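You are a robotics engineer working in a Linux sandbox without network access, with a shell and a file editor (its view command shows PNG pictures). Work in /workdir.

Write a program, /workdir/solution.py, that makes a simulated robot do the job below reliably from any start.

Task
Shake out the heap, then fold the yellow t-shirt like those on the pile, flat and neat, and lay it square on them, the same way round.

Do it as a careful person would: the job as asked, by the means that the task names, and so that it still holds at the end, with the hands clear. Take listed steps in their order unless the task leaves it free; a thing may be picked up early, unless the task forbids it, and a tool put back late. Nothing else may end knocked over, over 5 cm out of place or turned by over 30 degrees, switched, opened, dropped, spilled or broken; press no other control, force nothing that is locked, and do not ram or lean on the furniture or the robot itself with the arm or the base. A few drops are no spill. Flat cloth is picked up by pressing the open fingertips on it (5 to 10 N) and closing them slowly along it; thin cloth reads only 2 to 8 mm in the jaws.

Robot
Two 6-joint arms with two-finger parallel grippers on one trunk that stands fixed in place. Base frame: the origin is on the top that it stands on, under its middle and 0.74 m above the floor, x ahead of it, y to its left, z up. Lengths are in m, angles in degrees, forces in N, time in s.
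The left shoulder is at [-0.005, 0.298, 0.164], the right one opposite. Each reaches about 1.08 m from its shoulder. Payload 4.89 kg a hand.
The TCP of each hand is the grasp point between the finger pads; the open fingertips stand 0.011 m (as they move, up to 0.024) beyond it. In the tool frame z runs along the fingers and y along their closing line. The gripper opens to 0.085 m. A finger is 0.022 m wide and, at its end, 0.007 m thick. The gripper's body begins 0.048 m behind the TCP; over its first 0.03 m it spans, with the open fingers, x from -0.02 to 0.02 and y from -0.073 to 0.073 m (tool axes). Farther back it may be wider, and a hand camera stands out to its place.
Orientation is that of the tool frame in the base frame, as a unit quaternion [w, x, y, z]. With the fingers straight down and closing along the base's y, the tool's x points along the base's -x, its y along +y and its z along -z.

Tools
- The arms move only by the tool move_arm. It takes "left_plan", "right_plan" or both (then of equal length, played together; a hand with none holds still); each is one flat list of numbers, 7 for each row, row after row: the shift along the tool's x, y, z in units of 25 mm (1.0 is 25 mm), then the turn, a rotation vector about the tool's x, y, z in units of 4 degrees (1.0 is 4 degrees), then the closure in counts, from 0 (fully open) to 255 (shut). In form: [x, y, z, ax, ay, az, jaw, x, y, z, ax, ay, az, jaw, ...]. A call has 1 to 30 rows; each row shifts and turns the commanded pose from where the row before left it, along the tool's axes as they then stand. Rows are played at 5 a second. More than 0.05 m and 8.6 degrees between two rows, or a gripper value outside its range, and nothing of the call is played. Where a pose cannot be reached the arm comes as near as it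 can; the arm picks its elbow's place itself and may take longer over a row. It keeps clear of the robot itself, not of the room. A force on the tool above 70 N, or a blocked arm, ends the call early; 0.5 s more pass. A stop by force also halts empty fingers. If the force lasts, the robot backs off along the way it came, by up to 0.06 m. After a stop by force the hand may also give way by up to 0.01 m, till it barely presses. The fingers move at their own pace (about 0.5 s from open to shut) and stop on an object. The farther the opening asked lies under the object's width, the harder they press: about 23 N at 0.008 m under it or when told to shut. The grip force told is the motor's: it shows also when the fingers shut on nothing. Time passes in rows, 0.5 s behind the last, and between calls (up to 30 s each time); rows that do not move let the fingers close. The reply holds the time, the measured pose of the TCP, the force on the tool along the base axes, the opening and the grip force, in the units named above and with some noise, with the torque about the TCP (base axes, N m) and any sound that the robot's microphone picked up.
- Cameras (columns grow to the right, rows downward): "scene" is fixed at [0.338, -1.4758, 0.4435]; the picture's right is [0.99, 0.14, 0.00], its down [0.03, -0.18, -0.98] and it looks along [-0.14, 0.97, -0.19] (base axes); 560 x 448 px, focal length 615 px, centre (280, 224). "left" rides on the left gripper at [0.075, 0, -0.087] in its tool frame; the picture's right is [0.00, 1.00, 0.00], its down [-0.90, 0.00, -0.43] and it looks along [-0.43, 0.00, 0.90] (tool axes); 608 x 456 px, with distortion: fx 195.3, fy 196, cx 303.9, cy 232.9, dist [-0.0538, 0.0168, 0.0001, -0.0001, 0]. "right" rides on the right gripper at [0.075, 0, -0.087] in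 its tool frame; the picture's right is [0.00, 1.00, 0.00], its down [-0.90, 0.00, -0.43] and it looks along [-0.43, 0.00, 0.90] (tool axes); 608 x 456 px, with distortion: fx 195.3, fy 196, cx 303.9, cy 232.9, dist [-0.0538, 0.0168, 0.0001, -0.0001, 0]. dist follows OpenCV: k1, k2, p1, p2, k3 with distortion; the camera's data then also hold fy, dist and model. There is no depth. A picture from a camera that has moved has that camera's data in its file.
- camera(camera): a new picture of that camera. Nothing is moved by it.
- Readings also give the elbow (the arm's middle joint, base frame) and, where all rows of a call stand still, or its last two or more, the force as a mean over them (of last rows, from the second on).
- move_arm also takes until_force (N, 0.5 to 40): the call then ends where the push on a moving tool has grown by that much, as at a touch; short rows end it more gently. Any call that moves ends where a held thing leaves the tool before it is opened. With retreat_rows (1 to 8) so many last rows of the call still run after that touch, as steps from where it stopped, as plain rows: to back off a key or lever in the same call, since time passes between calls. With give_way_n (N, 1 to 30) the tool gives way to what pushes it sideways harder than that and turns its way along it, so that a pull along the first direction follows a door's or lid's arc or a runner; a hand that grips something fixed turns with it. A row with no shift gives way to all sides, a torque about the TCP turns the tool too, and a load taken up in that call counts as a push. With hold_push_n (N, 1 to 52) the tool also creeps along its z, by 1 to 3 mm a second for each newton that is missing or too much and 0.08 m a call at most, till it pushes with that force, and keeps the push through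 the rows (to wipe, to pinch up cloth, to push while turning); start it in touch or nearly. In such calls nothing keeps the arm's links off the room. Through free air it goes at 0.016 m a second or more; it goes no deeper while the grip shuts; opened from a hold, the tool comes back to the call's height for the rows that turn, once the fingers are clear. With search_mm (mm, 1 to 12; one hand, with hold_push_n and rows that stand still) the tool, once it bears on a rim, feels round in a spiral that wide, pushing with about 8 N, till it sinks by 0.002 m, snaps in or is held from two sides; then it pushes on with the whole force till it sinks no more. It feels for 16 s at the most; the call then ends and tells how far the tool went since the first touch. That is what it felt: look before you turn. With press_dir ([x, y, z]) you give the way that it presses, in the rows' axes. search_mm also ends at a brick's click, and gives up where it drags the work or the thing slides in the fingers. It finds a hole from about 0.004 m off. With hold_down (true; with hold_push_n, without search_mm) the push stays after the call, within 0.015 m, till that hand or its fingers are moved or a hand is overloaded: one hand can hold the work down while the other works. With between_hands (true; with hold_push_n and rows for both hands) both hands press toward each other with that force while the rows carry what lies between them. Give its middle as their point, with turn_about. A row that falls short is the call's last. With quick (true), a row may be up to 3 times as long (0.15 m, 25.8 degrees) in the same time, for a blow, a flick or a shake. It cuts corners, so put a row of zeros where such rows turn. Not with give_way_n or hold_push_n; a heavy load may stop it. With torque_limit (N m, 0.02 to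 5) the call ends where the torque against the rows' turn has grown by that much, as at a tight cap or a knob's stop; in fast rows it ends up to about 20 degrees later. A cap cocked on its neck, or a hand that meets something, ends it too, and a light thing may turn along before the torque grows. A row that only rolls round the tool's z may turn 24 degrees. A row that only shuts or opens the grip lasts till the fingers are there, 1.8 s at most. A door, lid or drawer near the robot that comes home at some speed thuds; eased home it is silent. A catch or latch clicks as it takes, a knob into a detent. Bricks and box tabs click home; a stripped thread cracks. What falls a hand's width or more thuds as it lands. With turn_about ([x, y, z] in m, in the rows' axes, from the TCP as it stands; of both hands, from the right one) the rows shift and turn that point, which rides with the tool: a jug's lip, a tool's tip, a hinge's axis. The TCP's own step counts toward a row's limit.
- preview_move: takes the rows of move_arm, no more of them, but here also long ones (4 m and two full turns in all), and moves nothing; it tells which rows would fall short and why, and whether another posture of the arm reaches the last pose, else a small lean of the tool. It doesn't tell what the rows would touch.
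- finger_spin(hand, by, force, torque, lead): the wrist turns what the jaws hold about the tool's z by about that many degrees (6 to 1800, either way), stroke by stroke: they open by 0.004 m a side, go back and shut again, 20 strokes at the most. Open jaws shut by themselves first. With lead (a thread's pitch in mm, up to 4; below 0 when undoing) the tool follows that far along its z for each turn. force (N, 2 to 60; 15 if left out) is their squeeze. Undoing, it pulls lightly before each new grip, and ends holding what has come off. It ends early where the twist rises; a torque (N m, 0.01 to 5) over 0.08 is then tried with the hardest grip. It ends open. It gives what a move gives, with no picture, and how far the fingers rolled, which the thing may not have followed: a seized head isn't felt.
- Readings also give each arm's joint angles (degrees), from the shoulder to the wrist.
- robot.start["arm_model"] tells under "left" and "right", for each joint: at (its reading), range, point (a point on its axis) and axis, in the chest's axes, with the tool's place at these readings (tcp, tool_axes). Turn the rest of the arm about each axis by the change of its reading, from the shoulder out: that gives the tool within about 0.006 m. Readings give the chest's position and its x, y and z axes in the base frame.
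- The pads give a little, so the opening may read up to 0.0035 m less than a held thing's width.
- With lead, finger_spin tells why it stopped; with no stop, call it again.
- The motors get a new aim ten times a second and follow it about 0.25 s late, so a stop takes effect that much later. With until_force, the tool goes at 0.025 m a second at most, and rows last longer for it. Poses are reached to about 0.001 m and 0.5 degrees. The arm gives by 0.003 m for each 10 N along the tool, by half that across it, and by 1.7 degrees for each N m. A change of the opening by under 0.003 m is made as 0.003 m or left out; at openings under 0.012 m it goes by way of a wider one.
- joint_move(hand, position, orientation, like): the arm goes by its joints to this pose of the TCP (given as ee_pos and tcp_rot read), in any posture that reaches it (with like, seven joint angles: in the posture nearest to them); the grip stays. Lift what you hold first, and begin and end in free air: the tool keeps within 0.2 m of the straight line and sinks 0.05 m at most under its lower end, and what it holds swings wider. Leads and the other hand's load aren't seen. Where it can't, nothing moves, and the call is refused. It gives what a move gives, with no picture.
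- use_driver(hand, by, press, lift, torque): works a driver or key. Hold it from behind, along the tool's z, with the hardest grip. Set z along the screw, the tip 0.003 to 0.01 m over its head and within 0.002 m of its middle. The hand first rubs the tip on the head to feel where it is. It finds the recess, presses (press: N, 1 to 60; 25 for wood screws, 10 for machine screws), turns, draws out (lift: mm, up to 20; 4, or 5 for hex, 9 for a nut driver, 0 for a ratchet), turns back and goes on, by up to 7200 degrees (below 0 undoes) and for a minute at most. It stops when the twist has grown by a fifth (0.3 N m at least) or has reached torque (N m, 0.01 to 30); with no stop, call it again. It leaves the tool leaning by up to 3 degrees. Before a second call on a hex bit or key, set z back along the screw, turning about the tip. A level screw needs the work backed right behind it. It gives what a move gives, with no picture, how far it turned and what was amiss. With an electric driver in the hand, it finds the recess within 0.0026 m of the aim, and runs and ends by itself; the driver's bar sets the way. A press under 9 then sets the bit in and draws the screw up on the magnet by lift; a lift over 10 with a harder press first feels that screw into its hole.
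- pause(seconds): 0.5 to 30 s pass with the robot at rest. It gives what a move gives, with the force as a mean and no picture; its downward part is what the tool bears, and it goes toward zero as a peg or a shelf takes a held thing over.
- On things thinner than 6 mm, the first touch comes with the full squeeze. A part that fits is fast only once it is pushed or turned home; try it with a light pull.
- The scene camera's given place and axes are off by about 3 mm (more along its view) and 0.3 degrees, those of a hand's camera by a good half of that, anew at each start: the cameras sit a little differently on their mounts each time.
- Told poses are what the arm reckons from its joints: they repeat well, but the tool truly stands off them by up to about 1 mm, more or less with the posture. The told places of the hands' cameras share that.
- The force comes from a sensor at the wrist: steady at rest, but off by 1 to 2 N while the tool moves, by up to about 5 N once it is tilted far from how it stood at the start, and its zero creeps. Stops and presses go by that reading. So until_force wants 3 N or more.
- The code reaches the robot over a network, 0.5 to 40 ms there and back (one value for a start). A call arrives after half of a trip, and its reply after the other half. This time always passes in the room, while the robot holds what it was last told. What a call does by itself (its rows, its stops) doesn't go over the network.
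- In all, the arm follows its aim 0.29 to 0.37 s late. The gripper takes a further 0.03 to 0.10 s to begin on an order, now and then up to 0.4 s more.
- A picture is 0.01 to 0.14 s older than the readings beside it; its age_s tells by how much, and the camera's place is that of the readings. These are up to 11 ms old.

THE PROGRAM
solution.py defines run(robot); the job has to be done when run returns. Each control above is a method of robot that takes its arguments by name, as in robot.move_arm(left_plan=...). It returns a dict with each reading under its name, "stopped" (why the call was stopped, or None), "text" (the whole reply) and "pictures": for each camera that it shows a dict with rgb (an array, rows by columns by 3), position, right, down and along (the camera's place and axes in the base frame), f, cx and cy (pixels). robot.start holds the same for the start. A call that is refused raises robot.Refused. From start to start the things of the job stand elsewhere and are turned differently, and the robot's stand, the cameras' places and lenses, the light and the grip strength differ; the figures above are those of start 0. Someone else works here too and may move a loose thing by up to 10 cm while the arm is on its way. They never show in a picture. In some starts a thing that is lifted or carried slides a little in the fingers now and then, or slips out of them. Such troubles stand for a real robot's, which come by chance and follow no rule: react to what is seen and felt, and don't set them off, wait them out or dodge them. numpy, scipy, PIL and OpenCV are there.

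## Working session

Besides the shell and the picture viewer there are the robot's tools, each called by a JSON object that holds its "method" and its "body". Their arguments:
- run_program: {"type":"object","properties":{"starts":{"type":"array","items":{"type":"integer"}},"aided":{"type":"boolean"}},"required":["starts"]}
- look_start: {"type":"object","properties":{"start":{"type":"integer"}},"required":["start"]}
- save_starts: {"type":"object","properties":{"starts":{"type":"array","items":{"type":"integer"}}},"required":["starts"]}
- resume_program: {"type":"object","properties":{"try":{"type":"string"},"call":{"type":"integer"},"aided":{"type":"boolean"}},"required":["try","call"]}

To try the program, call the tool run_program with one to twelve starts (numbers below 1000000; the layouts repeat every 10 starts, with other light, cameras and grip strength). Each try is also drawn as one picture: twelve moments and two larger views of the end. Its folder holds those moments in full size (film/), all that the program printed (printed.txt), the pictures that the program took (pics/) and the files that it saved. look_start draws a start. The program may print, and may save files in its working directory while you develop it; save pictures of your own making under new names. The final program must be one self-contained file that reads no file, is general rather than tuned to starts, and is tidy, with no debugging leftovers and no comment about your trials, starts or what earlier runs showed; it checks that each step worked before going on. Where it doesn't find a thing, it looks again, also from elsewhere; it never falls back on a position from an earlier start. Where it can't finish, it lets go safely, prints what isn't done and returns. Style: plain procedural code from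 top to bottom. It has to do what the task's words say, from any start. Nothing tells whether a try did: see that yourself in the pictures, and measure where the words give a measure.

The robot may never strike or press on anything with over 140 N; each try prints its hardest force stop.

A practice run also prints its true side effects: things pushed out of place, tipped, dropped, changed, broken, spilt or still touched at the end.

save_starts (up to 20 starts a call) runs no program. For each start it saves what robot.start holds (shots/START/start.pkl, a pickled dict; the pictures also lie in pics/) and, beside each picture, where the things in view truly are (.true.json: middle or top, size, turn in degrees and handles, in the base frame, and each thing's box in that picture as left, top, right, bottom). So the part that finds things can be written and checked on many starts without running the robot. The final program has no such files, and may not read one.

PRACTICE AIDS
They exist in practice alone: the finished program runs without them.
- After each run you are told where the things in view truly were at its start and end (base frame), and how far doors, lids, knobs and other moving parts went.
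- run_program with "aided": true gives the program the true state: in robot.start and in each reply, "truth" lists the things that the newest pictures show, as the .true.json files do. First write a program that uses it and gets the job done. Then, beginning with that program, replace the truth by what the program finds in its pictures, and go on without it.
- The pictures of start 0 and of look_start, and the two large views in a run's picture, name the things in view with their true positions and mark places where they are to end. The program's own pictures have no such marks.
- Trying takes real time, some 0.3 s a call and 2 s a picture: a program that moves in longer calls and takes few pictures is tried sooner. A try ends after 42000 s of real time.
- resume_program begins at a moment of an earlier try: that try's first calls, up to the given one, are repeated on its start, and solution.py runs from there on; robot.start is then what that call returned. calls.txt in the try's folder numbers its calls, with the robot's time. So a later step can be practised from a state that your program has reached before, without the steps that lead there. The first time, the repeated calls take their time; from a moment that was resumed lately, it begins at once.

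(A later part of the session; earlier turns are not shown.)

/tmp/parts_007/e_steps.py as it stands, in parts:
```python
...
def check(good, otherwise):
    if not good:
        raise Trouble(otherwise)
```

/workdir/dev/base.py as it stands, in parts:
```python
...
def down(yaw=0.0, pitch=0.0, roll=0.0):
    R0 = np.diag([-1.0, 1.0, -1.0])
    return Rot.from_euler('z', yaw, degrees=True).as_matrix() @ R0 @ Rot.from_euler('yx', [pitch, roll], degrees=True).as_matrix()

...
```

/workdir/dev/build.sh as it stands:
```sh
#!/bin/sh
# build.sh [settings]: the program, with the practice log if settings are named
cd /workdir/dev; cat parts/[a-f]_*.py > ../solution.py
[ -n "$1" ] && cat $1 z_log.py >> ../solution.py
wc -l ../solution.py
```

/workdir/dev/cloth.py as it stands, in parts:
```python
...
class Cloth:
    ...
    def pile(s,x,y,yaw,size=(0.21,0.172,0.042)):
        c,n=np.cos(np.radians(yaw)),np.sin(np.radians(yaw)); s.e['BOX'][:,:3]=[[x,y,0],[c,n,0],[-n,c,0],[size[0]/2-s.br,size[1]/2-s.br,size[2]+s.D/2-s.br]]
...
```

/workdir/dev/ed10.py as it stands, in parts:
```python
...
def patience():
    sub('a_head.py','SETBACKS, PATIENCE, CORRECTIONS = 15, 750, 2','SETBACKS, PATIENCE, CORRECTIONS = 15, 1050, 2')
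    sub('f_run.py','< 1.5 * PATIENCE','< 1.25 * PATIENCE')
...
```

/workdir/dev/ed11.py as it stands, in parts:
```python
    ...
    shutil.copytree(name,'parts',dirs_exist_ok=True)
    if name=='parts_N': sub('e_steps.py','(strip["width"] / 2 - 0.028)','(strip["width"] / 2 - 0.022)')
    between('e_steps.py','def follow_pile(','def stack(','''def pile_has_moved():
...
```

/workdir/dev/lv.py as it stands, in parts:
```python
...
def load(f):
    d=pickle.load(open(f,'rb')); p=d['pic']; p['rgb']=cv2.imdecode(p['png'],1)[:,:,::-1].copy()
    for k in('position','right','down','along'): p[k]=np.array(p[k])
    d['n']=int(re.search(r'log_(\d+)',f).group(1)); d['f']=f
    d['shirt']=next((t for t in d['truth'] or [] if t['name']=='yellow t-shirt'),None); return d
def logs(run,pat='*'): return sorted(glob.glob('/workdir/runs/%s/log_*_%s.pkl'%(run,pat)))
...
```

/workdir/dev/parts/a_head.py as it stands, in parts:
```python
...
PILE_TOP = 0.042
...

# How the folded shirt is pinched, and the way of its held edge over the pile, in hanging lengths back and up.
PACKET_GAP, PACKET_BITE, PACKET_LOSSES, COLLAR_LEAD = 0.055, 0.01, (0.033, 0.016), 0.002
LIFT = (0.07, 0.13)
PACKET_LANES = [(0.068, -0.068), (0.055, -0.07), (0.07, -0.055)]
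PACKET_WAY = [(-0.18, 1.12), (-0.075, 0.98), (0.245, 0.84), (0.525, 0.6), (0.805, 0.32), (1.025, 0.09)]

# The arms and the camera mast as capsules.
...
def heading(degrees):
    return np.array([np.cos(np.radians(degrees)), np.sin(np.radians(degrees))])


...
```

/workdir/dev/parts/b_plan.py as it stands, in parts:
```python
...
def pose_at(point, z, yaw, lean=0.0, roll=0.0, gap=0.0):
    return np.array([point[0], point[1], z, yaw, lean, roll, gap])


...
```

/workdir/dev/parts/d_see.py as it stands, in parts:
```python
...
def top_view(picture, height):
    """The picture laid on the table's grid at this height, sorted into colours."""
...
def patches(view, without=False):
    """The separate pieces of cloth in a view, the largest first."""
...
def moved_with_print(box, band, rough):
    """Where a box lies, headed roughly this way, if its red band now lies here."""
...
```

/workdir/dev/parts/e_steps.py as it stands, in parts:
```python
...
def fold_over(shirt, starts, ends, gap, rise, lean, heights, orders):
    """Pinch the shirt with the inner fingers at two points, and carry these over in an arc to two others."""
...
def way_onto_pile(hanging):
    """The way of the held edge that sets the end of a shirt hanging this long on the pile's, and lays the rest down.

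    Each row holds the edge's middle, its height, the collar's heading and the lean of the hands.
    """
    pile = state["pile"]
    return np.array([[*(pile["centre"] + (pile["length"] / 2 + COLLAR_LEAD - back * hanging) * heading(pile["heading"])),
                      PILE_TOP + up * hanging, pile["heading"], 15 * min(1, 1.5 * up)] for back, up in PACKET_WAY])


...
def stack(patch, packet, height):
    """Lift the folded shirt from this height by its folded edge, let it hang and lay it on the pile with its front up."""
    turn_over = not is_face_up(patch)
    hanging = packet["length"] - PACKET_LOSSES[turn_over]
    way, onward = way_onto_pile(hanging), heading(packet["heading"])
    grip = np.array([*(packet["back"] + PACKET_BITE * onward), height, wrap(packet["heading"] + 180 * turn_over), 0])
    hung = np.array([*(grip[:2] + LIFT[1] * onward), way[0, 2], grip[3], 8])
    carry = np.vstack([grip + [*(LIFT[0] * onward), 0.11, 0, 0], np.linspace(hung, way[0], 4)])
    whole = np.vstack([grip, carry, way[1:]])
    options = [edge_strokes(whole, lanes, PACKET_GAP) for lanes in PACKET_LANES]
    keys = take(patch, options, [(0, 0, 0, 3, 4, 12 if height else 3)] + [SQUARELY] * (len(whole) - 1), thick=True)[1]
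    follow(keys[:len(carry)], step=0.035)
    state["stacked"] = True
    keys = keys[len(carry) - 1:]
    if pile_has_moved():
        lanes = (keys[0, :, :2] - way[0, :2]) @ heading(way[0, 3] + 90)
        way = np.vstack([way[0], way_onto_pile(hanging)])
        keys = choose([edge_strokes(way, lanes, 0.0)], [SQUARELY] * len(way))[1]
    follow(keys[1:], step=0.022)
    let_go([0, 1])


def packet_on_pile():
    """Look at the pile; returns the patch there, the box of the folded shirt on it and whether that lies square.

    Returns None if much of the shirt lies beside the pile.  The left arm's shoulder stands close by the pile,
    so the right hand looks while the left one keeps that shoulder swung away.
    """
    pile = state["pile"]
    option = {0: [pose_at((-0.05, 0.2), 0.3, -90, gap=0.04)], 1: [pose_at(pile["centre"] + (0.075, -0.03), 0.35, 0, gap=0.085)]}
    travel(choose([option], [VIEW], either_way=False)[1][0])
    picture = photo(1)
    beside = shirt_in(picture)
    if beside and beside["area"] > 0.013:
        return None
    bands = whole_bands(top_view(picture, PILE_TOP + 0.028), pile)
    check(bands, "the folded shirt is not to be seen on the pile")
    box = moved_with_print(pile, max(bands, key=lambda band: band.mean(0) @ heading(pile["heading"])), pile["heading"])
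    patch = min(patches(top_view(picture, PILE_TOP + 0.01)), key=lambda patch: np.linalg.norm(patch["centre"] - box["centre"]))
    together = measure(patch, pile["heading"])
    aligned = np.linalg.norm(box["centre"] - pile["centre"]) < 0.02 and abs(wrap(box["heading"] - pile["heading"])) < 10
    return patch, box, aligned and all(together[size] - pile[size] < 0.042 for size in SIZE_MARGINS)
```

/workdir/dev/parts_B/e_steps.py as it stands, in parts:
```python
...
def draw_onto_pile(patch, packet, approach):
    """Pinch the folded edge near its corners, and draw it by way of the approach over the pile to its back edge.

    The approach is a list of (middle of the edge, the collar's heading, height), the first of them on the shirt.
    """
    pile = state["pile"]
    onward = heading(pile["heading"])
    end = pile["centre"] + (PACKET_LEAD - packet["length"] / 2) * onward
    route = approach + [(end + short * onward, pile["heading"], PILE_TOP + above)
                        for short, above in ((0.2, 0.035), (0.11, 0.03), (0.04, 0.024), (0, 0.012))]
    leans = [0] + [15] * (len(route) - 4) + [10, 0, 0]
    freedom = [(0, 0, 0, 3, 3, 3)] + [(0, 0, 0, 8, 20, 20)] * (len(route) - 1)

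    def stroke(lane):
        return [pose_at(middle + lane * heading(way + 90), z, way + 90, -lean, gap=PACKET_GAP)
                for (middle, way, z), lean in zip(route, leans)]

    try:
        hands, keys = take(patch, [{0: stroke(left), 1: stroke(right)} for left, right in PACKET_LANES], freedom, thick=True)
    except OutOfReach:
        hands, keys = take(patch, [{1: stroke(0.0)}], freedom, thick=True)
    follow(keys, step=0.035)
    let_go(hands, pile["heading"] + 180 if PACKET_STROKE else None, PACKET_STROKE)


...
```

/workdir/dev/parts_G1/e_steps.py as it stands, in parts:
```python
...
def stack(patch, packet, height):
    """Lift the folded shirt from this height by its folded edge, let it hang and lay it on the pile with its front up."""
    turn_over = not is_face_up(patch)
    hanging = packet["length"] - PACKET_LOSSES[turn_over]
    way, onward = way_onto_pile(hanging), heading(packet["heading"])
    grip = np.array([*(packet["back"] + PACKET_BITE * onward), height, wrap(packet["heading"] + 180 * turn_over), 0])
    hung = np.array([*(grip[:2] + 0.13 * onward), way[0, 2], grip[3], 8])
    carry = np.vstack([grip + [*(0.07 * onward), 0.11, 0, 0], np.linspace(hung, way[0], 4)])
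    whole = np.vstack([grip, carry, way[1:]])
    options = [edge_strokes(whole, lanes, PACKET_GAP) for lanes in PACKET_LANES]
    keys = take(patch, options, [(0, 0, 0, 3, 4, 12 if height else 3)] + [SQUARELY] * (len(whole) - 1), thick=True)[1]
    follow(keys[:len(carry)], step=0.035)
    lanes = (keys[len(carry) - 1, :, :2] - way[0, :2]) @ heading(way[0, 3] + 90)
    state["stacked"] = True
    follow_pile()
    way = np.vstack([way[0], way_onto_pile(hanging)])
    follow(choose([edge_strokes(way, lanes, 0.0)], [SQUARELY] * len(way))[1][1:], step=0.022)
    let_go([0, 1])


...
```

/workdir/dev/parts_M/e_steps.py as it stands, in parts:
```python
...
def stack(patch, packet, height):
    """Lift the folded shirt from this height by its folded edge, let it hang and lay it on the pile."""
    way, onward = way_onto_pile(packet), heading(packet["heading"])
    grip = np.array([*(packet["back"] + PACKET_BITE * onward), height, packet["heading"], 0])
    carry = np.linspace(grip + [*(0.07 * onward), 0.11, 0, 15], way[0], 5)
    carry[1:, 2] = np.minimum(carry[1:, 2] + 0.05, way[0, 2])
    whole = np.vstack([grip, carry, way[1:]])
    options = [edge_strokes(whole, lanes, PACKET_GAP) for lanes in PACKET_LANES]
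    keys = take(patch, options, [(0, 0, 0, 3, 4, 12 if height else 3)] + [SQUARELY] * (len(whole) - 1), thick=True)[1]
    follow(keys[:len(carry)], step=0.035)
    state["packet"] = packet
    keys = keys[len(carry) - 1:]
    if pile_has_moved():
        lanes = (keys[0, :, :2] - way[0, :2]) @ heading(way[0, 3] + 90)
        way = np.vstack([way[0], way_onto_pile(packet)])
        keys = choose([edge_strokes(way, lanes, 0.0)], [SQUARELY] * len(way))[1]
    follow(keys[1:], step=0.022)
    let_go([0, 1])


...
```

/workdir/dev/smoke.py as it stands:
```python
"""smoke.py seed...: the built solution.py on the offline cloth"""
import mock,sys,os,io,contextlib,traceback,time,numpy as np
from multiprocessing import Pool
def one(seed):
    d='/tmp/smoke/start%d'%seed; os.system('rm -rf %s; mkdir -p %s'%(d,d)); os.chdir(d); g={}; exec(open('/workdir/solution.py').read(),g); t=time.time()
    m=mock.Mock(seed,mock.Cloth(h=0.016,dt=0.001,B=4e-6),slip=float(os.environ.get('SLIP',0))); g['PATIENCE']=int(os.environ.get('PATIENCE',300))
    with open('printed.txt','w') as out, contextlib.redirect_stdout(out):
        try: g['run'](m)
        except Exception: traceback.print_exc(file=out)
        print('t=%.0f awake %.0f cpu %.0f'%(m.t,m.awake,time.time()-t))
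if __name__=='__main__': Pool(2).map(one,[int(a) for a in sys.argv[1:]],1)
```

```bash
cd /workdir/dev; python - <<'E'
import re
def sub(f,a,b):
    s=open('parts/'+f).read(); assert s.count(a)==1,(f,a,s.count(a)); open('parts/'+f,'w').write(s.replace(a,b))
sub('a_head.py','''# How the folded shirt is pinched, and the way of its held edge over the pile, in hanging lengths back and up.
PACKET_GAP, PACKET_BITE, PACKET_LOSSES, COLLAR_LEAD = 0.055, 0.01, (0.033, 0.016), 0.002
LIFT = (0.07, 0.13)
PACKET_LANES = [(0.068, -0.068), (0.055, -0.07), (0.07, -0.055)]
PACKET_WAY = [(-0.18, 1.12), (-0.075, 0.98), (0.245, 0.84), (0.525, 0.6), (0.805, 0.32), (1.025, 0.09)]
''','''# How the folded shirt is pinched, and how much of its length the grip takes up when it lies face up and face down.
PACKET_GAP, PACKET_BITE, PACKET_LOSSES = 0.055, 0.01, (0.025, 0.016)
PACKET_LANES = [(0.068, -0.068), (0.055, -0.07), (0.07, -0.055)]

# The way of its held edge over the pile, in hanging lengths back from the pile's collar end and up from its top.
PACKET_WAY = [(-0.19, 1.12), (-0.085, 0.98), (0.235, 0.84), (0.51, 0.6), (0.78, 0.32), (0.975, 0.09)]

# A fresh fold is rounder than those on the pile, so it lies this much farther from the print.
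FOLD_BULGE = 0.012
''')
sub('e_steps.py','''(pile["length"] / 2 + COLLAR_LEAD - back * hanging)''','''(pile["length"] / 2 - back * hanging)''')
sub('e_steps.py','''grip[:2] + LIFT[1] * onward''','''grip[:2] + 0.13 * onward''')
sub('e_steps.py','''*(LIFT[0] * onward)''','''*(0.07 * onward)''')
sub('e_steps.py','''    box = moved_with_print(pile, max(bands, key=lambda band: band.mean(0) @ heading(pile["heading"])), pile["heading"])
''','''    onward = heading(pile["heading"])
    box = moved_with_print(pile, max(bands, key=lambda band: band.mean(0) @ onward) - FOLD_BULGE * onward, pile["heading"])
''')
E
cat parts/b_plan.py parts/c_move.py; cat z_r.py
```

```text
# ---------------------------------------------------------------- planning

def finger_reach(gap):
    """How far the fingertips stand beyond the TCP at this opening."""
    return np.sqrt(0.0568 ** 2 - (gap / 2 - 0.0054) ** 2) - 0.0325


def tool_frame(poses):
    """TCP positions and rotation matrices of poses."""
    angles = poses[..., [3, 5, 4]].reshape(-1, 3)
    turn = Rotation.from_euler("ZYX", angles, degrees=True).as_matrix() @ FINGERS_DOWN
    turn = turn.reshape(poses.shape[:-1] + (3, 3))
    return poses[..., :3] - turn[..., 2] * finger_reach(poses[..., 6:]), turn


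def arm_links(hand, poses):
    """The ends of an arm's links, and how far it is from the limits of its joints and of its roll."""
    tcp, turn = tool_frame(poses)
    x, y, z = turn[..., 0], turn[..., 1], turn[..., 2]
    base = np.array([0.06, 0.42 * SIDE[hand], 0.164]) + 0 * tcp
    wrist = tcp - 0.242 * z
    out = wrist - base
    radius = np.hypot(out[..., 0], out[..., 1])
    pan = np.arctan2(out[..., 1], out[..., 0]) + SIDE[hand] * np.arcsin(np.minimum(0.134 / radius, 1))
    inward = SIDE[hand] * np.stack([np.sin(pan), -np.cos(pan), 0 * pan], -1)
    crossed = SIDE[hand] * np.cross(inward, z)
    back = -unit(crossed)
    knuckle = wrist + 0.1 * back
    forearm_end = knuckle - 0.134 * inward
    span = np.linalg.norm(forearm_end - base, axis=-1, keepdims=True)
    way = (forearm_end - base) / span
    along = (0.425 ** 2 - 0.392 ** 2 + span ** 2) / (2 * span)
    rise = np.sqrt(np.maximum(0.425 ** 2 - along ** 2, 0))
    elbow = base + way * along + rise * SIDE[hand] * np.cross(inward, way)
    spread, tips = (0.035 + 0.4 * poses[..., 6:]) * y, (0.002 + 0.5 * poses[..., 6:]) * y
    links = [(base * [1, 1, 0], base + 0.019 * UP), (base + 0.012 * inward, base + 0.14 * inward),
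             (base + 0.139 * inward, elbow + 0.139 * inward), (elbow + 0.179 * inward, elbow + 0.023 * inward),
             (elbow, forearm_end), (forearm_end, forearm_end + 0.109 * inward), (knuckle + 0.031 * back, wrist),
             (wrist - 0.029 * z, tcp - 0.119 * z), (tcp + 0.079 * x - 0.1 * z, tcp + 0.06 * x - 0.11 * z),
             (tcp - 0.042 * x - 0.093 * z + 0.01 * y, tcp - 0.042 * x - 0.093 * z - 0.01 * y),
             (tcp - 0.064 * z + spread, tcp - 0.064 * z - spread), (tcp + 0.012 * z + tips, tcp + 0.012 * z - tips)]
    twist = np.degrees(pan) - poses[..., 3]
    spin = twist + wrap(np.degrees(np.arctan2(dot(np.cross(back, x), z), dot(back, x))) - twist)
    limits = [0.812 - span[..., 0], span[..., 0] - 0.15, radius - 0.135,
              0.3 * (np.linalg.norm(crossed, axis=-1) - 0.2), 0.003 * (175 - np.abs(spin)),
              0.003 * (MOST_ROLL - np.abs(poses[..., 5]))]
    return np.stack([np.stack(link, -2) for link in links], -3), limits


def capsule_gaps(first, first_radii, second, second_radii):
    """For each capsule of the first set, the room between it and the second set."""
    u = first[..., :, None, 1, :] - first[..., :, None, 0, :]
    v = second[..., None, :, 1, :] - second[..., None, :, 0, :]
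    w = first[..., :, None, 0, :] - second[..., None, :, 0, :]
    uu, uv, vv, uw, vw = dot(u, u), dot(u, v), dot(v, v), dot(u, w), dot(v, w)
    s = np.clip((uv * vw - vv * uw) / (uu * vv - uv * uv + 1e-12), 0, 1)
    t = np.clip((uv * s + vw) / vv, 0, 1)
    s = np.clip((uv * t - uw) / uu, 0, 1)
    between = w + u * s[..., None] - v * t[..., None]
    return (np.sqrt(dot(between, between)) - second_radii).min(-1) - first_radii


def clearances(poses):
    """Room left, in metres, to everything that limits a pair of poses; more is counted where less will do."""
    arms, room = [], []
    for hand in (0, 1):
        links, limits = arm_links(hand, poses[..., hand, :])
        arms.append(links)
        room += limits
        room.append(capsule_gaps(links[..., 2:, :, :], LINK_RADII[2:], MAST, MAST_RADII).min(-1) + 0.018)
        room.append(capsule_gaps(links[..., 5:, :, :], LINK_RADII[5:], links[..., :3, :, :], LINK_RADII[:3]).min(-1) + 0.018)
        room.append((WALL_X + 0.01 - links[..., 0].max(-1) - LINK_RADII).min(-1))
        room.append((links[..., 2:-1, :, 2].min(-1) - LINK_RADII[2:-1]).min(-1) + 0.02)
    between = capsule_gaps(arms[0], LINK_RADII, arms[1], LINK_RADII) + 0.006
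    return np.concatenate([np.stack(room, -1), between], -1)


def plan(keys, freedom):
    """Shift the key poses within their freedom till the path between them is clear.

    Returns the new keys, the least clearance and the cost.
    """
    keys, freedom = np.array(keys, float), np.array(freedom, float)
    size = np.abs(np.diff(keys, axis=0))[..., :6] / [0.06, 0.06, 0.06, 20, 12, 12]
    places = np.concatenate([[0]] + [i + np.linspace(0, 1, int(s.max()) + 2)[1:] for i, s in enumerate(size)])
    blend = np.maximum(1 - np.abs(places[:, None] - np.arange(len(keys))), 0)
    nudge = np.tile([0.001, 0.001, 0.001, 0.3, 0.3, 0.3], 2)
    probes = np.pad(np.vstack([np.zeros(12), np.diag(nudge)]).reshape(13, 1, 2, 6), [(0, 0)] * 3 + [(0, 1)])
    index = np.arange(len(keys))
    smooth = np.linalg.cholesky(0.8 ** np.abs(index[:, None] - index))
    basis = np.einsum("kc,kj->kjc", freedom.reshape(-1, 12), smooth)
    weights = np.zeros((len(keys), 12))
    best = None
    for _ in range(14):
        shifted = keys.copy()
        shifted[..., :6] += np.einsum("kjc,jc->kc", basis, weights).reshape(-1, 2, 6)
        room = clearances(np.einsum("sk,khc->shc", blend, shifted) + probes)
        lack = np.maximum(ROOM - room[0], 0) / 0.003
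        cost = (lack ** 2).sum() + (weights ** 2).sum()
        if best is None or cost < best[2]:
            best = shifted, room[0].min(), cost
        if not lack.any():
            break
        sample, item = np.nonzero(lack)
        slope = (room[1:, sample, item] - room[0, sample, item]).T / nudge / 0.003
        jacobian = np.einsum("mc,mk,kjc->mjc", slope, blend[sample], basis, optimize=True).reshape(len(sample), -1)
        normal = jacobian.T @ jacobian + 4 * np.eye(weights.size)
        step = np.linalg.solve(normal, jacobian.T @ lack[sample, item] - weights.ravel())
        weights += step.reshape(-1, 12) * 0.8 / max(0.8, np.abs(step).max())
    return best


def pose_at(point, z, yaw, lean=0.0, roll=0.0, gap=0.0):
    return np.array([point[0], point[1], z, yaw, lean, roll, gap])


def parked(hand, visited=None):
    """A pose out of the way, and farther off if the other hand visits places near this arm's foot."""
    if visited is not None and np.linalg.norm(visited[:, :2] - [0.06, 0.42 * SIDE[hand]], axis=1).min() < 0.4:
        return pose_at((0.17, 0.84 * SIDE[hand]), 0.35, 30 * SIDE[hand], gap=0.04)
    return pose_at((0.42, 0.54 * SIDE[hand]), 0.28, -25 * SIDE[hand], gap=0.04)


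def variants(hand, stroke):
    """The same stroke of the fingertips with the hand either way round, within the wrist's turn."""
    found = []
    for sign in (1, -1):
        poses = np.array(stroke)
        poses[:, 3] += 90 * (1 - sign)
        poses[:, 4:6] *= sign
        if state["holding"][hand]:
            poses[:, 3] += 360 * round((state["poses"][hand, 3] - poses[0, 3]) / 360)
            if abs(poses[0, 3] - state["poses"][hand, 3]) <= 90:
                poses[0] = state["poses"][hand]
                return [poses]
        else:
            middle = (poses[:, 3].max() + poses[:, 3].min()) / 2 + 45 * SIDE[hand]
            poses[:, 3] += wrap(middle) - middle
            found.append(poses)
    return found


def choose(options, freedom, either_way=True):
    """Plan the options, each a {hand: stroke}, till one is good; return it with its key poses.

    A hand without a stroke keeps out of the way, or stays where it is if it holds the shirt.
    """
    best = None
    for option in options:
        strokes, allowed = [], []
        for hand in (0, 1):
            if hand in option:
                strokes.append(variants(hand, option[hand]) if either_way else [option[hand]])
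                allowed.append([FIXED if state["holding"][hand] else freedom[0]] + freedom[1:])
            elif state["holding"][hand]:
                strokes.append([[state["poses"][hand]] * len(freedom)])
                allowed.append([FIXED] * len(freedom))
            else:
                strokes.append([[parked(hand, np.array(option[1 - hand]))] * len(freedom)])
                allowed.append([FREE] * len(freedom))
        for left, right in itertools.product(*strokes):
            keys, room, cost = plan(np.stack([left, right], 1), np.stack(allowed, 1))
            if best is None or cost < best[0]:
                best = cost, room, option, keys
        if best[0] < 8:
            break
    if best is None or best[1] < 0.02:
        raise OutOfReach("the hands cannot get there")
    return best[2], best[3]


# ---------------------------------------------------------------- moving

def take_readings(reply):
    state["reply"] = reply
    for hand, name in enumerate(HANDS):
        w, x, y, z = reply[name + "_tcp_rot"]
        turn = Rotation.from_quat([x, y, z, w]).as_matrix()
        yaw, roll, lean = Rotation.from_matrix(turn @ FINGERS_DOWN).as_euler("ZYX", degrees=True)
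        pose = state["poses"][hand]
        pose[:3] = np.array(reply[name + "_ee_pos"]) + turn[:, 2] * finger_reach(pose[6])
        joints = reply[name + "_joint angles"]
        twist = SIDE[hand] * (joints[6] - joints[0])
        pose[3:6] = twist + wrap(yaw - twist), lean, roll


def play(rows, hands, **options):
    """One call of move_arm through these poses."""
    limit = 3 if options.get("quick") else 1
    plans = {}
    for hand in hands:
        place, turn = tool_frame(state["poses"][hand])
        numbers = []
        for goal, goal_turn, gap in zip(*tool_frame(rows[:, hand]), rows[:, hand, 6]):
            shift = turn.T @ (goal - place)
            spin = Rotation.from_matrix(turn.T @ goal_turn).as_rotvec(degrees=True)
            shift *= min(1, 0.0498 * limit / (np.linalg.norm(shift) + 1e-9))
            spin *= min(1, 8.55 * limit / (np.linalg.norm(spin) + 1e-9))
            numbers += [*(shift / 0.025).tolist(), *(spin / 4).tolist(), int(round(255 * (1 - gap / 0.085)))]
            place, turn = place + turn @ shift, turn @ Rotation.from_rotvec(spin, degrees=True).as_matrix()
        plans[HANDS[hand] + "_plan"] = numbers
        state["poses"][hand, 6] = rows[-1, hand, 6]
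    take_readings(state["robot"].move_arm(**plans, **options))
    return state["reply"]["stopped"]


def leaves_room(room, enough):
    """Whether a way with this clearance has enough, or at least about as much as the arms have now."""
    return room >= min(enough, clearances(state["poses"]).min() - 0.005)


def follow(keys, step=0.047, hands=(0, 1), **options):
    """Move through the key poses, at most one step (m) a row.  Tells whether a touch ended it."""
    hands, rows, last = list(hands), [], state["poses"]
    for key, length in zip(keys, np.broadcast_to(step, len(keys))):
        places, turns = tool_frame(last + (key - last) * np.linspace(0, 1, 9)[:, None, None])
        way = np.linalg.norm(np.diff(places, axis=0), axis=-1)[:, hands].max()
        cosine = ((turns[1:] * turns[:-1]).sum((-1, -2))[:, hands].min() - 1) / 2
        turn = np.degrees(np.arccos(min(cosine, 1))) / (16 if options.get("quick") else 8.3)
        count = max(1, int(np.ceil(8 * max(way / length, turn))))
        for i in range(1, count + 1):
            rows.append(last + (key - last) * i / count)
            rows[-1][:, 6] = key[:, 6]
        last = key
    check(leaves_room(clearances(np.array(rows)).min(), 0.005), "the way of the arms is not clear")
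    for part in np.array_split(np.array(rows), (len(rows) + 29) // 30):
        stopped = play(part, hands, **options)
        for hand in (0, 1):
            if state["holding"][hand] and part[-1, hand, 6] == 0 and not has_cloth(hand):
                raise Trouble("the shirt slipped out of the %s hand" % HANDS[hand])
        if stopped and "until_force" in options:
            return True
        if stopped:
            raise Trouble(stopped)
    if np.abs(state["poses"] - keys[-1])[hands, :3].max() > 0.04:
        raise Trouble("a hand did not get to its place")
    return False


def has_cloth(hand):
    return 0.0008 < state["reply"][HANDS[hand] + "_opening"] < 0.03


def travel(goal):
    """Go to a pair of poses through free air, round the other arm if need be."""
    start = state["poses"].copy()
    freedom = [[FIXED] * 2] + [[CARRY if held else FREE for held in state["holding"]]] * 2 + [[FIXED] * 2]
    best = None
    for detour in ((), (0,), (1,), (0, 1)):
        keys = start + (goal - start) * np.array([0, 0.3, 0.7, 1])[:, None, None]
        keys[1:, :, 6] = goal[:, 6]
        for hand in (0, 1):
            if not state["holding"][hand]:
                keys[1:3, hand, 2] = np.maximum(keys[1:3, hand, 2], 0.14)
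                if hand in detour:
                    keys[1:3, hand, :3] = (keys[1:3, hand, :3] + parked(hand)[:3]) / 2
        result = plan(keys, freedom)
        if best is None or result[1] > best[1]:
            best = result
        if best[1] > 0.028:
            break
    if not leaves_room(best[1], 0.012):
        raise OutOfReach("there is no clear way for the arms")
    follow(best[0][1:], step=0.07, quick=True)


def pinch(key, hands, thick=False):
    """Press the open fingertips on the cloth at this pose and shut them along it, wider if they take none."""
    key, empty = key.copy(), list(hands)
    key[hands, 2] += 0.011 * np.abs(np.sin(np.radians(key[hands, 5]))) - PRESS
    for _ in range(3):
        above, shut = key.copy(), key.copy()
        above[empty, 2] += 0.035 if thick else 0.012
        shut[empty, 6] = 0
        if thick:
            follow([above], hands=empty)
            follow([key - [0, 0, 0.004, 0, 0, 0, 0]], hands=empty, until_force=5)
            shut[empty, :6] = state["poses"][empty, :6]
            play(np.linspace(state["poses"], shut, 4)[[0, 0, 0, 1, 2, 3]], empty, hold_push_n=7)
        else:
            follow([above, key], step=(0.047, 0.007), hands=empty)
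            state["poses"][empty] = key[empty]  # Rows go on from the pose asked for, not from where the table stopped it.
            play(np.linspace(key, shut, 4)[1:], empty)
            state["poses"][empty] = shut[empty]
        for hand in empty:
            state["holding"][hand] = has_cloth(hand)
        empty = [hand for hand in empty if not has_cloth(hand)]
        if not empty:
            return
        follow([state["poses"] + [0, 0, 0.015, 0, 0, 0, 0]], hands=empty)
        key[empty, 2] -= 0.001
        key[empty, 6] = np.minimum(key[empty, 6] + 0.02, 0.08)
    raise Trouble("the fingers took no cloth")


def let_go(hands, onward=None):
    """Open a little and draw the fingers away, first a short way onward to stroke the edge flat."""
    opened = state["poses"].copy()
    opened[hands, 6] = [0.016 + state["reply"][HANDS[hand] + "_opening"] for hand in hands]
    back = -tool_frame(opened)[1][hands, :, 2]
    away = opened.copy()
    away[hands, :3] += 0.03 * back if onward is None else np.append(STROKE * heading(onward), 0.002)
    clear = away.copy()
    clear[hands, :3] += 0.01 * back + 0.05 * UP
    for hand in hands:
        state["holding"][hand] = False
    freedom = [[allowed if hand in hands else FIXED for hand in (0, 1)] for allowed in (FIXED, SET_DOWN, CARRY)]
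    follow(plan([opened, away, clear], freedom)[0], step=(0.02, 0.015, 0.04), hands=hands)


def cleared(keys):
    """These key poses, with the hands that hold the shirt turned as far as the arms need to stay clear."""
    freedom = [[allowed if held else FIXED for held in state["holding"]]
               for allowed in [FIXED] + [CARRY] * (len(keys) - 1) + [SET_DOWN]]
    return plan([state["poses"], *keys], freedom)[0][1:]


def lift_and_shake(keys):
    low = keys[-1].copy()
    low[state["holding"], 2] -= 0.07
    follow(cleared([*keys, keys[-1], low, keys[-1], low, keys[-1]]), step=0.08, quick=True)


def spacing(poses):
    return np.linalg.norm(poses[..., 0, :3] - poses[..., 1, :3], axis=-1)


def spaced(keys, width):
    """These key poses with the fingertips of the two hands this far apart."""
    keys = np.array(keys)
    middle = keys[:, :, :3].mean(1, keepdims=True)
    keys[:, :, :3] = middle + unit(keys[:, :, :3] - middle) * width / 2
    return keys


def begin(robot):
    state.update(robot=robot, holding=[False, False], poses=np.zeros((2, 7)), spot=None, lays=[], face_up=False,
                 setbacks=0, stuck=0, corrections=0, spread=None, stacked=False, undone="the pile was not found")
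    state["poses"][:, 6] = [min(robot.start[name + "_opening"], 0.085) for name in HANDS]
    take_readings(robot.start)


# ================================================================ practice settings (not part of the program)
SPREAD_HOURS, FOLD_HOURS = -1, 4.6
def variant(number): return {}
first_begin = begin
def begin(robot): first_begin(robot); state.update(lays=[0] * 5)
```

```bash
cd /workdir/dev; ./build.sh; (timeout 500 python t42.py 2>&1 | tail -8) & (timeout 500 python t45.py 2>&1 | tail -5) & (SLIP=0.015 PATIENCE=200 timeout 550 python smoke3.py 3 4 2>&1 | tail -8) & wait; awk 'length>130' ../solution.py | wc -l; python -m pyflakes ../solution.py 2>&1 | head
```

```text
1210 ../solution.py
018_start91 [0.112 0.187] -2 0.438 0.17 ['opt 0 room 0.034 lean 35 roll 19 yaw0 [-170.   10.]', 'opt 0 room 0.034 lean 24 roll 19 yaw0 [-171.    9.]']
018_start92 [0.091 0.183] -4 0.431 0.166 ['opt 0 room 0.034 lean 34 roll 23 yaw0 [-167.   13.]', 'opt 0 room 0.034 lean 27 roll 16 yaw0 [-167.   13.]']
018_start93 [0.131 0.207] -16 0.436 0.175 ['opt 0 room 0.035 lean 36 roll 16 yaw0 [-168.   12.]', 'opt 1 room 0.030 lean 20 roll 35 yaw0 [-169.   11.]']
018_start94 [0.098 0.179] 14 0.434 0.171 ['opt 0 room 0.034 lean 35 roll 18 yaw0 [-169.   11.]', 'opt 0 room 0.034 lean 19 roll 16 yaw0 [-170.   10.]']
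018_start95 [0.124 0.176] 10 0.434 0.168 ['opt 0 room 0.034 lean 34 roll 20 yaw0 [-167.   13.]', 'opt 0 room 0.034 lean 19 roll 17 yaw0 [-167.   13.]']
018_start96 [0.128 0.203] -3 0.438 0.182 ['opt 0 room 0.035 lean 35 roll 11 yaw0 [-168.   12.]', 'opt 0 room 0.034 lean 24 roll 27 yaw0 [-168.   12.]']
018_start97 [0.123 0.219] 16 0.435 0.171 ['opt 0 room 0.034 lean 35 roll 19 yaw0 [-170.   10.]', 'opt 0 room 0.034 lean 22 roll 19 yaw0 [-171.    9.]']
018_start99 [0.119 0.197] 19 0.434 0.169 ['opt 0 room 0.034 lean 35 roll 19 yaw0 [-170.   10.]', 'opt 0 room 0.034 lean 21 roll 17 yaw0 [-170.   10.]']
018_start94 ['reach 0.218', '[0, 1] 0.033 l40 r48', 'reach 0.202', '[0, 1] 0.035 l40 r20']
018_start95 ['reach 0.240', '[0, 1] 0.029 l42 r59', 'reach 0.222', '[0, 1] 0.035 l40 r16']
018_start96 ['reach 0.218', '[0, 1] 0.031 l40 r59', 'reach 0.237', '[0, 1] 0.035 l40 r17']
018_start97 ['reach 0.205', '[0, 1] 0.032 l41 r50', 'reach 0.200', '[0, 1] 0.035 l40 r16']
018_start99 ['reach 0.196', '[0, 1] 0.032 l41 r65', 'reach 0.242', '[0, 1] 0.027 l40 r22']
1
python3.13: No module named pyflakes
```

```bash
cd /workdir/dev; awk 'length>126 {print FILENAME": "FNR": "length": "$0}' parts/*.py; cat smoke3.py | head -80; SLIP=0.015 PATIENCE=200 timeout 500 python smoke3.py 3 4 2>&1 | tail -8
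```

```text
parts/e_steps.py: 314: 131:     fold_over(shirt, lanes + depth * upward, lanes + (2 * line - depth) * upward, gap, 0.7, 32, (height, height), [(1, 0), (0, 1)])
parts/e_steps.py: 420: 128:     option = {0: [pose_at((-0.05, 0.2), 0.3, -90, gap=0.04)], 1: [pose_at(pile["centre"] + (0.075, -0.03), 0.35, 0, gap=0.085)]}
parts/e_steps.py: 430: 127:     patch = min(patches(top_view(picture, PILE_TOP + 0.01)), key=lambda patch: np.linalg.norm(patch["centre"] - box["centre"]))
"""as smoke.py, telling where the path check fires"""
import mock,sys,os,io,contextlib,traceback,time,numpy as np
from multiprocessing import Pool
np.set_printoptions(precision=3,suppress=True,linewidth=220)
def one(seed):
    d='/tmp/smoke/start%d'%seed; os.system('rm -rf %s; mkdir -p %s'%(d,d)); os.chdir(d); g={}; exec(open('/workdir/solution.py').read(),g); t=time.time()
    m=mock.Mock(seed,mock.Cloth(h=0.016,dt=0.001,B=4e-6),slip=float(os.environ.get('SLIP',0))); g['PATIENCE']=int(os.environ.get('PATIENCE',300)); lr=g['leaves_room']
    def lr2(room,enough):
        if room<0.012 and enough<0.01:
            fr=sys._getframe(1); rows=np.array(fr.f_locals['rows']); c=g['clearances'](rows); i=c.min(1).argmin()
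            print('TIGHT t=%.0f %.3f item %d row %d/%d'%(m.t,room,c[i].argmin(),i,len(rows)),[f.name for f in traceback.extract_stack()[-7:-1]],g['state']['holding'],'\n   ',*rows[i],'\n   from',*g['state']['poses'],'\n   to',*rows[-1])
        return lr(room,enough)
    g['leaves_room']=lr2
    with open('printed.txt','w') as out, contextlib.redirect_stdout(out):
        try: g['run'](m)
        except Exception: traceback.print_exc(file=out)
        print('t=%.0f awake %.0f cpu %.0f'%(m.t,m.awake,time.time()-t))
if __name__=='__main__': Pool(2).map(one,[int(a) for a in sys.argv[1:]],1)
```

```bash
cd /workdir/dev; tail -n 12 /tmp/smoke/start3/printed.txt /tmp/smoke/start4/printed.txt; python - <<'E'
def sub(f,a,b):
    s=open('parts/'+f).read(); assert s.count(a)==1,(f,a,s.count(a)); open('parts/'+f,'w').write(s.replace(a,b))
sub('e_steps.py','''    fold_over(shirt, lanes + depth * upward, lanes + (2 * line - depth) * upward, gap, 0.7, 32, (height, height), [(1, 0), (0, 1)])
''','''    starts, ends = lanes + depth * upward, lanes + (2 * line - depth) * upward
    fold_over(shirt, starts, ends, gap, 0.7, 32, (height, height), [(1, 0), (0, 1)])
''')
sub('e_steps.py','''    option = {0: [pose_at((-0.05, 0.2), 0.3, -90, gap=0.04)], 1: [pose_at(pile["centre"] + (0.075, -0.03), 0.35, 0, gap=0.085)]}
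''','''    option = {0: [pose_at((-0.05, 0.2), 0.3, -90, gap=0.04)],
              1: [pose_at(pile["centre"] + (0.075, -0.03), 0.35, 0, gap=0.085)]}
''')
sub('e_steps.py','''    patch = min(patches(top_view(picture, PILE_TOP + 0.01)), key=lambda patch: np.linalg.norm(patch["centre"] - box["centre"]))
''','''    found = patches(top_view(picture, PILE_TOP + 0.01))
    check(found, "the pile is not to be seen")
    patch = min(found, key=lambda patch: np.linalg.norm(patch["centre"] - box["centre"]))
''')
E
./build.sh; cat fuzz.py | head -70
```

```text
==> /tmp/smoke/start3/printed.txt <==
Not done: the shirt is not spread out, not folded and not on the pile
t=240 awake 235 cpu 136

==> /tmp/smoke/start4/printed.txt <==
      (slip left t=13.7)
A step failed: the shirt slipped out of the left hand
      (slip right t=161.4)
A step failed: the shirt slipped out of the right hand
      (slip left t=164.3)
A step failed: the shirt slipped out of the left hand
Not done: the shirt is not spread out, not folded and not on the pile
t=251 awake 221 cpu 153
1214 ../solution.py
"""fuzz.py parts seed count: steps of the program on shifted logged states, with ideal arms"""
import os; os.environ['OPENBLAS_NUM_THREADS']='1'; os.environ['OMP_NUM_THREADS']='1'
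import sys,glob,pickle,time,numpy as np,cv2,mock
from lv import load,logs
from scipy.spatial.transform import Rotation as Rot
from multiprocessing import Pool
np.set_printoptions(precision=3,suppress=True,linewidth=220)
class Done(BaseException): pass
H=('left','right')
class Ideal:
    class Refused(Exception): pass
    def __init__(s,g,reply):
        s.g=g; s.q={h:np.delete(np.array(reply[h+'_joint angles'],float),2) for h in H}; s.T={}
        for h in H:
            w,x,y,z=reply[h+'_tcp_rot']; s.T[h]=np.array(reply[h+'_ee_pos']),Rot.from_quat([x,y,z,w]).as_matrix()
        s.open={h:reply[h+'_opening'] for h in H}; s.start=s.reply(); s.worst={}; s.where=''
    def note(s,k,v):
        if k not in s.worst or v<s.worst[k][0]: s.worst[k]=(round(float(v),4),s.where)
    def reply(s):
        r=dict(stopped=None,clock=0,text='')
        for h in H:
            x,y,z,w=Rot.from_matrix(s.T[h][1]).as_quat(); r.update({h+'_ee_pos':s.T[h][0],h+'_tcp_rot':[w,x,y,z],h+'_opening':s.open[h],h+'_joint angles':np.insert(s.q[h],2,0)})
        return r
    def move_arm(s,**k):
        if k.get('until_force')==2.5 and s.rs.rand()<0.85:
            f=s.rs.rand()
            for h in H: k[h+'_plan']=(np.reshape(k[h+'_plan'],(-1,7))*([f]*6+[1])).ravel()
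            del k['until_force']; return dict(s.move_arm(**k),stopped='touch')
        for h in H:
            for row in np.reshape(k.get(h+'_plan',[]),(-1,7)):
                p,R=s.T[h]; p=p+R@row[:3]*0.025; R=R@mock.rotm(np.radians(row[3:6]*4)); s.T[h]=p,R
                q,e=mock.ik(h,p,R,s.q[h]); s.note('-ik',-e); s.note('-dq',-np.abs(q-s.q[h]).max()); s.note('q5',abs(np.sin(np.radians(q[4])))); s.q[h]=q; s.open[h]=max(0.004,0.085*(1-row[6]/255))
        return s.reply()
def states():
    f='/tmp/fuzz_states.pkl'
    if not os.path.exists(f):
        out=[]
        for run in sorted(os.listdir('/workdir/runs')):
            if run[:3] in('012','014','016'):
                L=[load(x) for x in logs(run,'look_*')]
                for i,d in enumerate(L):
                    if d['pile'] is not None and d['pic']['position'][2]>0.47: out.append((d["f"],i<2))
        pickle.dump(out,open(f,'wb'))
    return pickle.load(open(f,'rb'))
NAMES=['far','near','radius','sing','spin']
def one(job):
    parts,seed=job; rs=np.random.RandomState(seed); S=states(); first=rs.rand()<0.15; S=[x for x in S if x[1]==first]; f=S[rs.randint(len(S))][0]; d=load(f)
    g={}; exec(''.join(open(x).read() for x in sorted(glob.glob(parts+'/[a-f]_*.py'))),g); st=g['state']
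    if 'reply' not in d:
        d['reply']={}
        for i,h in enumerate(H):
            q=mock.MD[h][2].copy(); p0=np.array([*mock.fk(h,q)[0],0,0,0,d['poses'][i,6]])
            for t in np.linspace(0,1,20): p,R=g['tool_frame'](p0+t*(d['poses'][i]-p0)); q,e=mock.ik(h,p,R,q)
            if e>0.002: return None
            x,y,z,w=Rot.from_matrix(R).as_quat(); d['reply'].update({h+'_ee_pos':p,h+'_tcp_rot':[w,x,y,z],h+'_opening':max(0.004,d['poses'][i,6]),h+'_joint angles':np.insert(q,2,0)})
    m=Ideal(g,d['reply']); m.rs=rs; g['begin'](m); g['draw_pattern'](); st['holding']=[bool(d['poses'][h,6]==0 and g['has_cloth'](h)) for h in (0,1)]; st['poses'][:,6]=d['poses'][:,6]
    st['pile']=dict(d['pile']); st['pile'].setdefault('band',np.zeros((500,2))); shirt=g['shirt_in'](d['pic'])
    if not shirt: return None
    piv=st['poses'][st['holding'].index(True),:2] if any(st['holding']) else shirt['centre']
    a=rs.uniform(-180,180) if first else rs.randn()*(5 if rs.rand()<0.7 else 25); sh=rs.randn(2)*(0 if any(st['holding']) else 0.015 if rs.rand()<0.7 else 0.04)
    R=np.array([g['heading'](a),g['heading'](a+90)]); mv=lambda P:(P-piv)@R+piv+sh
    dist=g['sample'](shirt['distance'],((g['GRID'].reshape(-1,2)-piv-sh)@R.T+piv)).reshape(g['GRID'].shape[:2])
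    shirt=dict(shirt,distance=dist,**{k:mv(shirt[k]) for k in('points','outline','red','blue','centre')})
    if shirt['points'][:,0].max()>0.69: return None
    play=g['play']; stack=[]; rolls=[0,0]
    def p2(rows,hands,**o):
        rows=rows.copy()
        for h in (0,1):
            if h not in hands: rows[:,h]=st['poses'][h]
        m.where='/'.join(stack); c=g['clearances'](rows).min(0); n=(len(c)-12)//2
```

```bash
cd /workdir/dev; rm -rf parts_P; cp -r parts parts_P; python - <<'E'
# the final look of the variant N tries, judged by the current program
import glob,numpy as np
from lv import *
g={}; exec(open('/workdir/solution.py').read(),g)
for s in (201,203,205,207,209,213):
    d=load(logs('023_start%d'%s,'packet_on_pile_*')[-1])
    g['state'].update(pile=d['pile']); g['travel']=lambda *a:None; g['choose']=lambda *a,**k:(None,[None]); g['photo']=lambda h:d['pic']
    p,b,ok=g['packet_on_pile'](); pl=d['pile']
    print(s,ok,np.round([(b['centre']-pl['centre'])@g['heading'](pl['heading']+a) for a in (0,90)],3))
E
```

```text
201 True [-0.013  0.003]
203 True [-0.011  0.007]
205 True [-0.005  0.   ]
207 True [-0.005  0.   ]
209 True [-0.011 -0.005]
213 True [-0.014 -0.01 ]
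```

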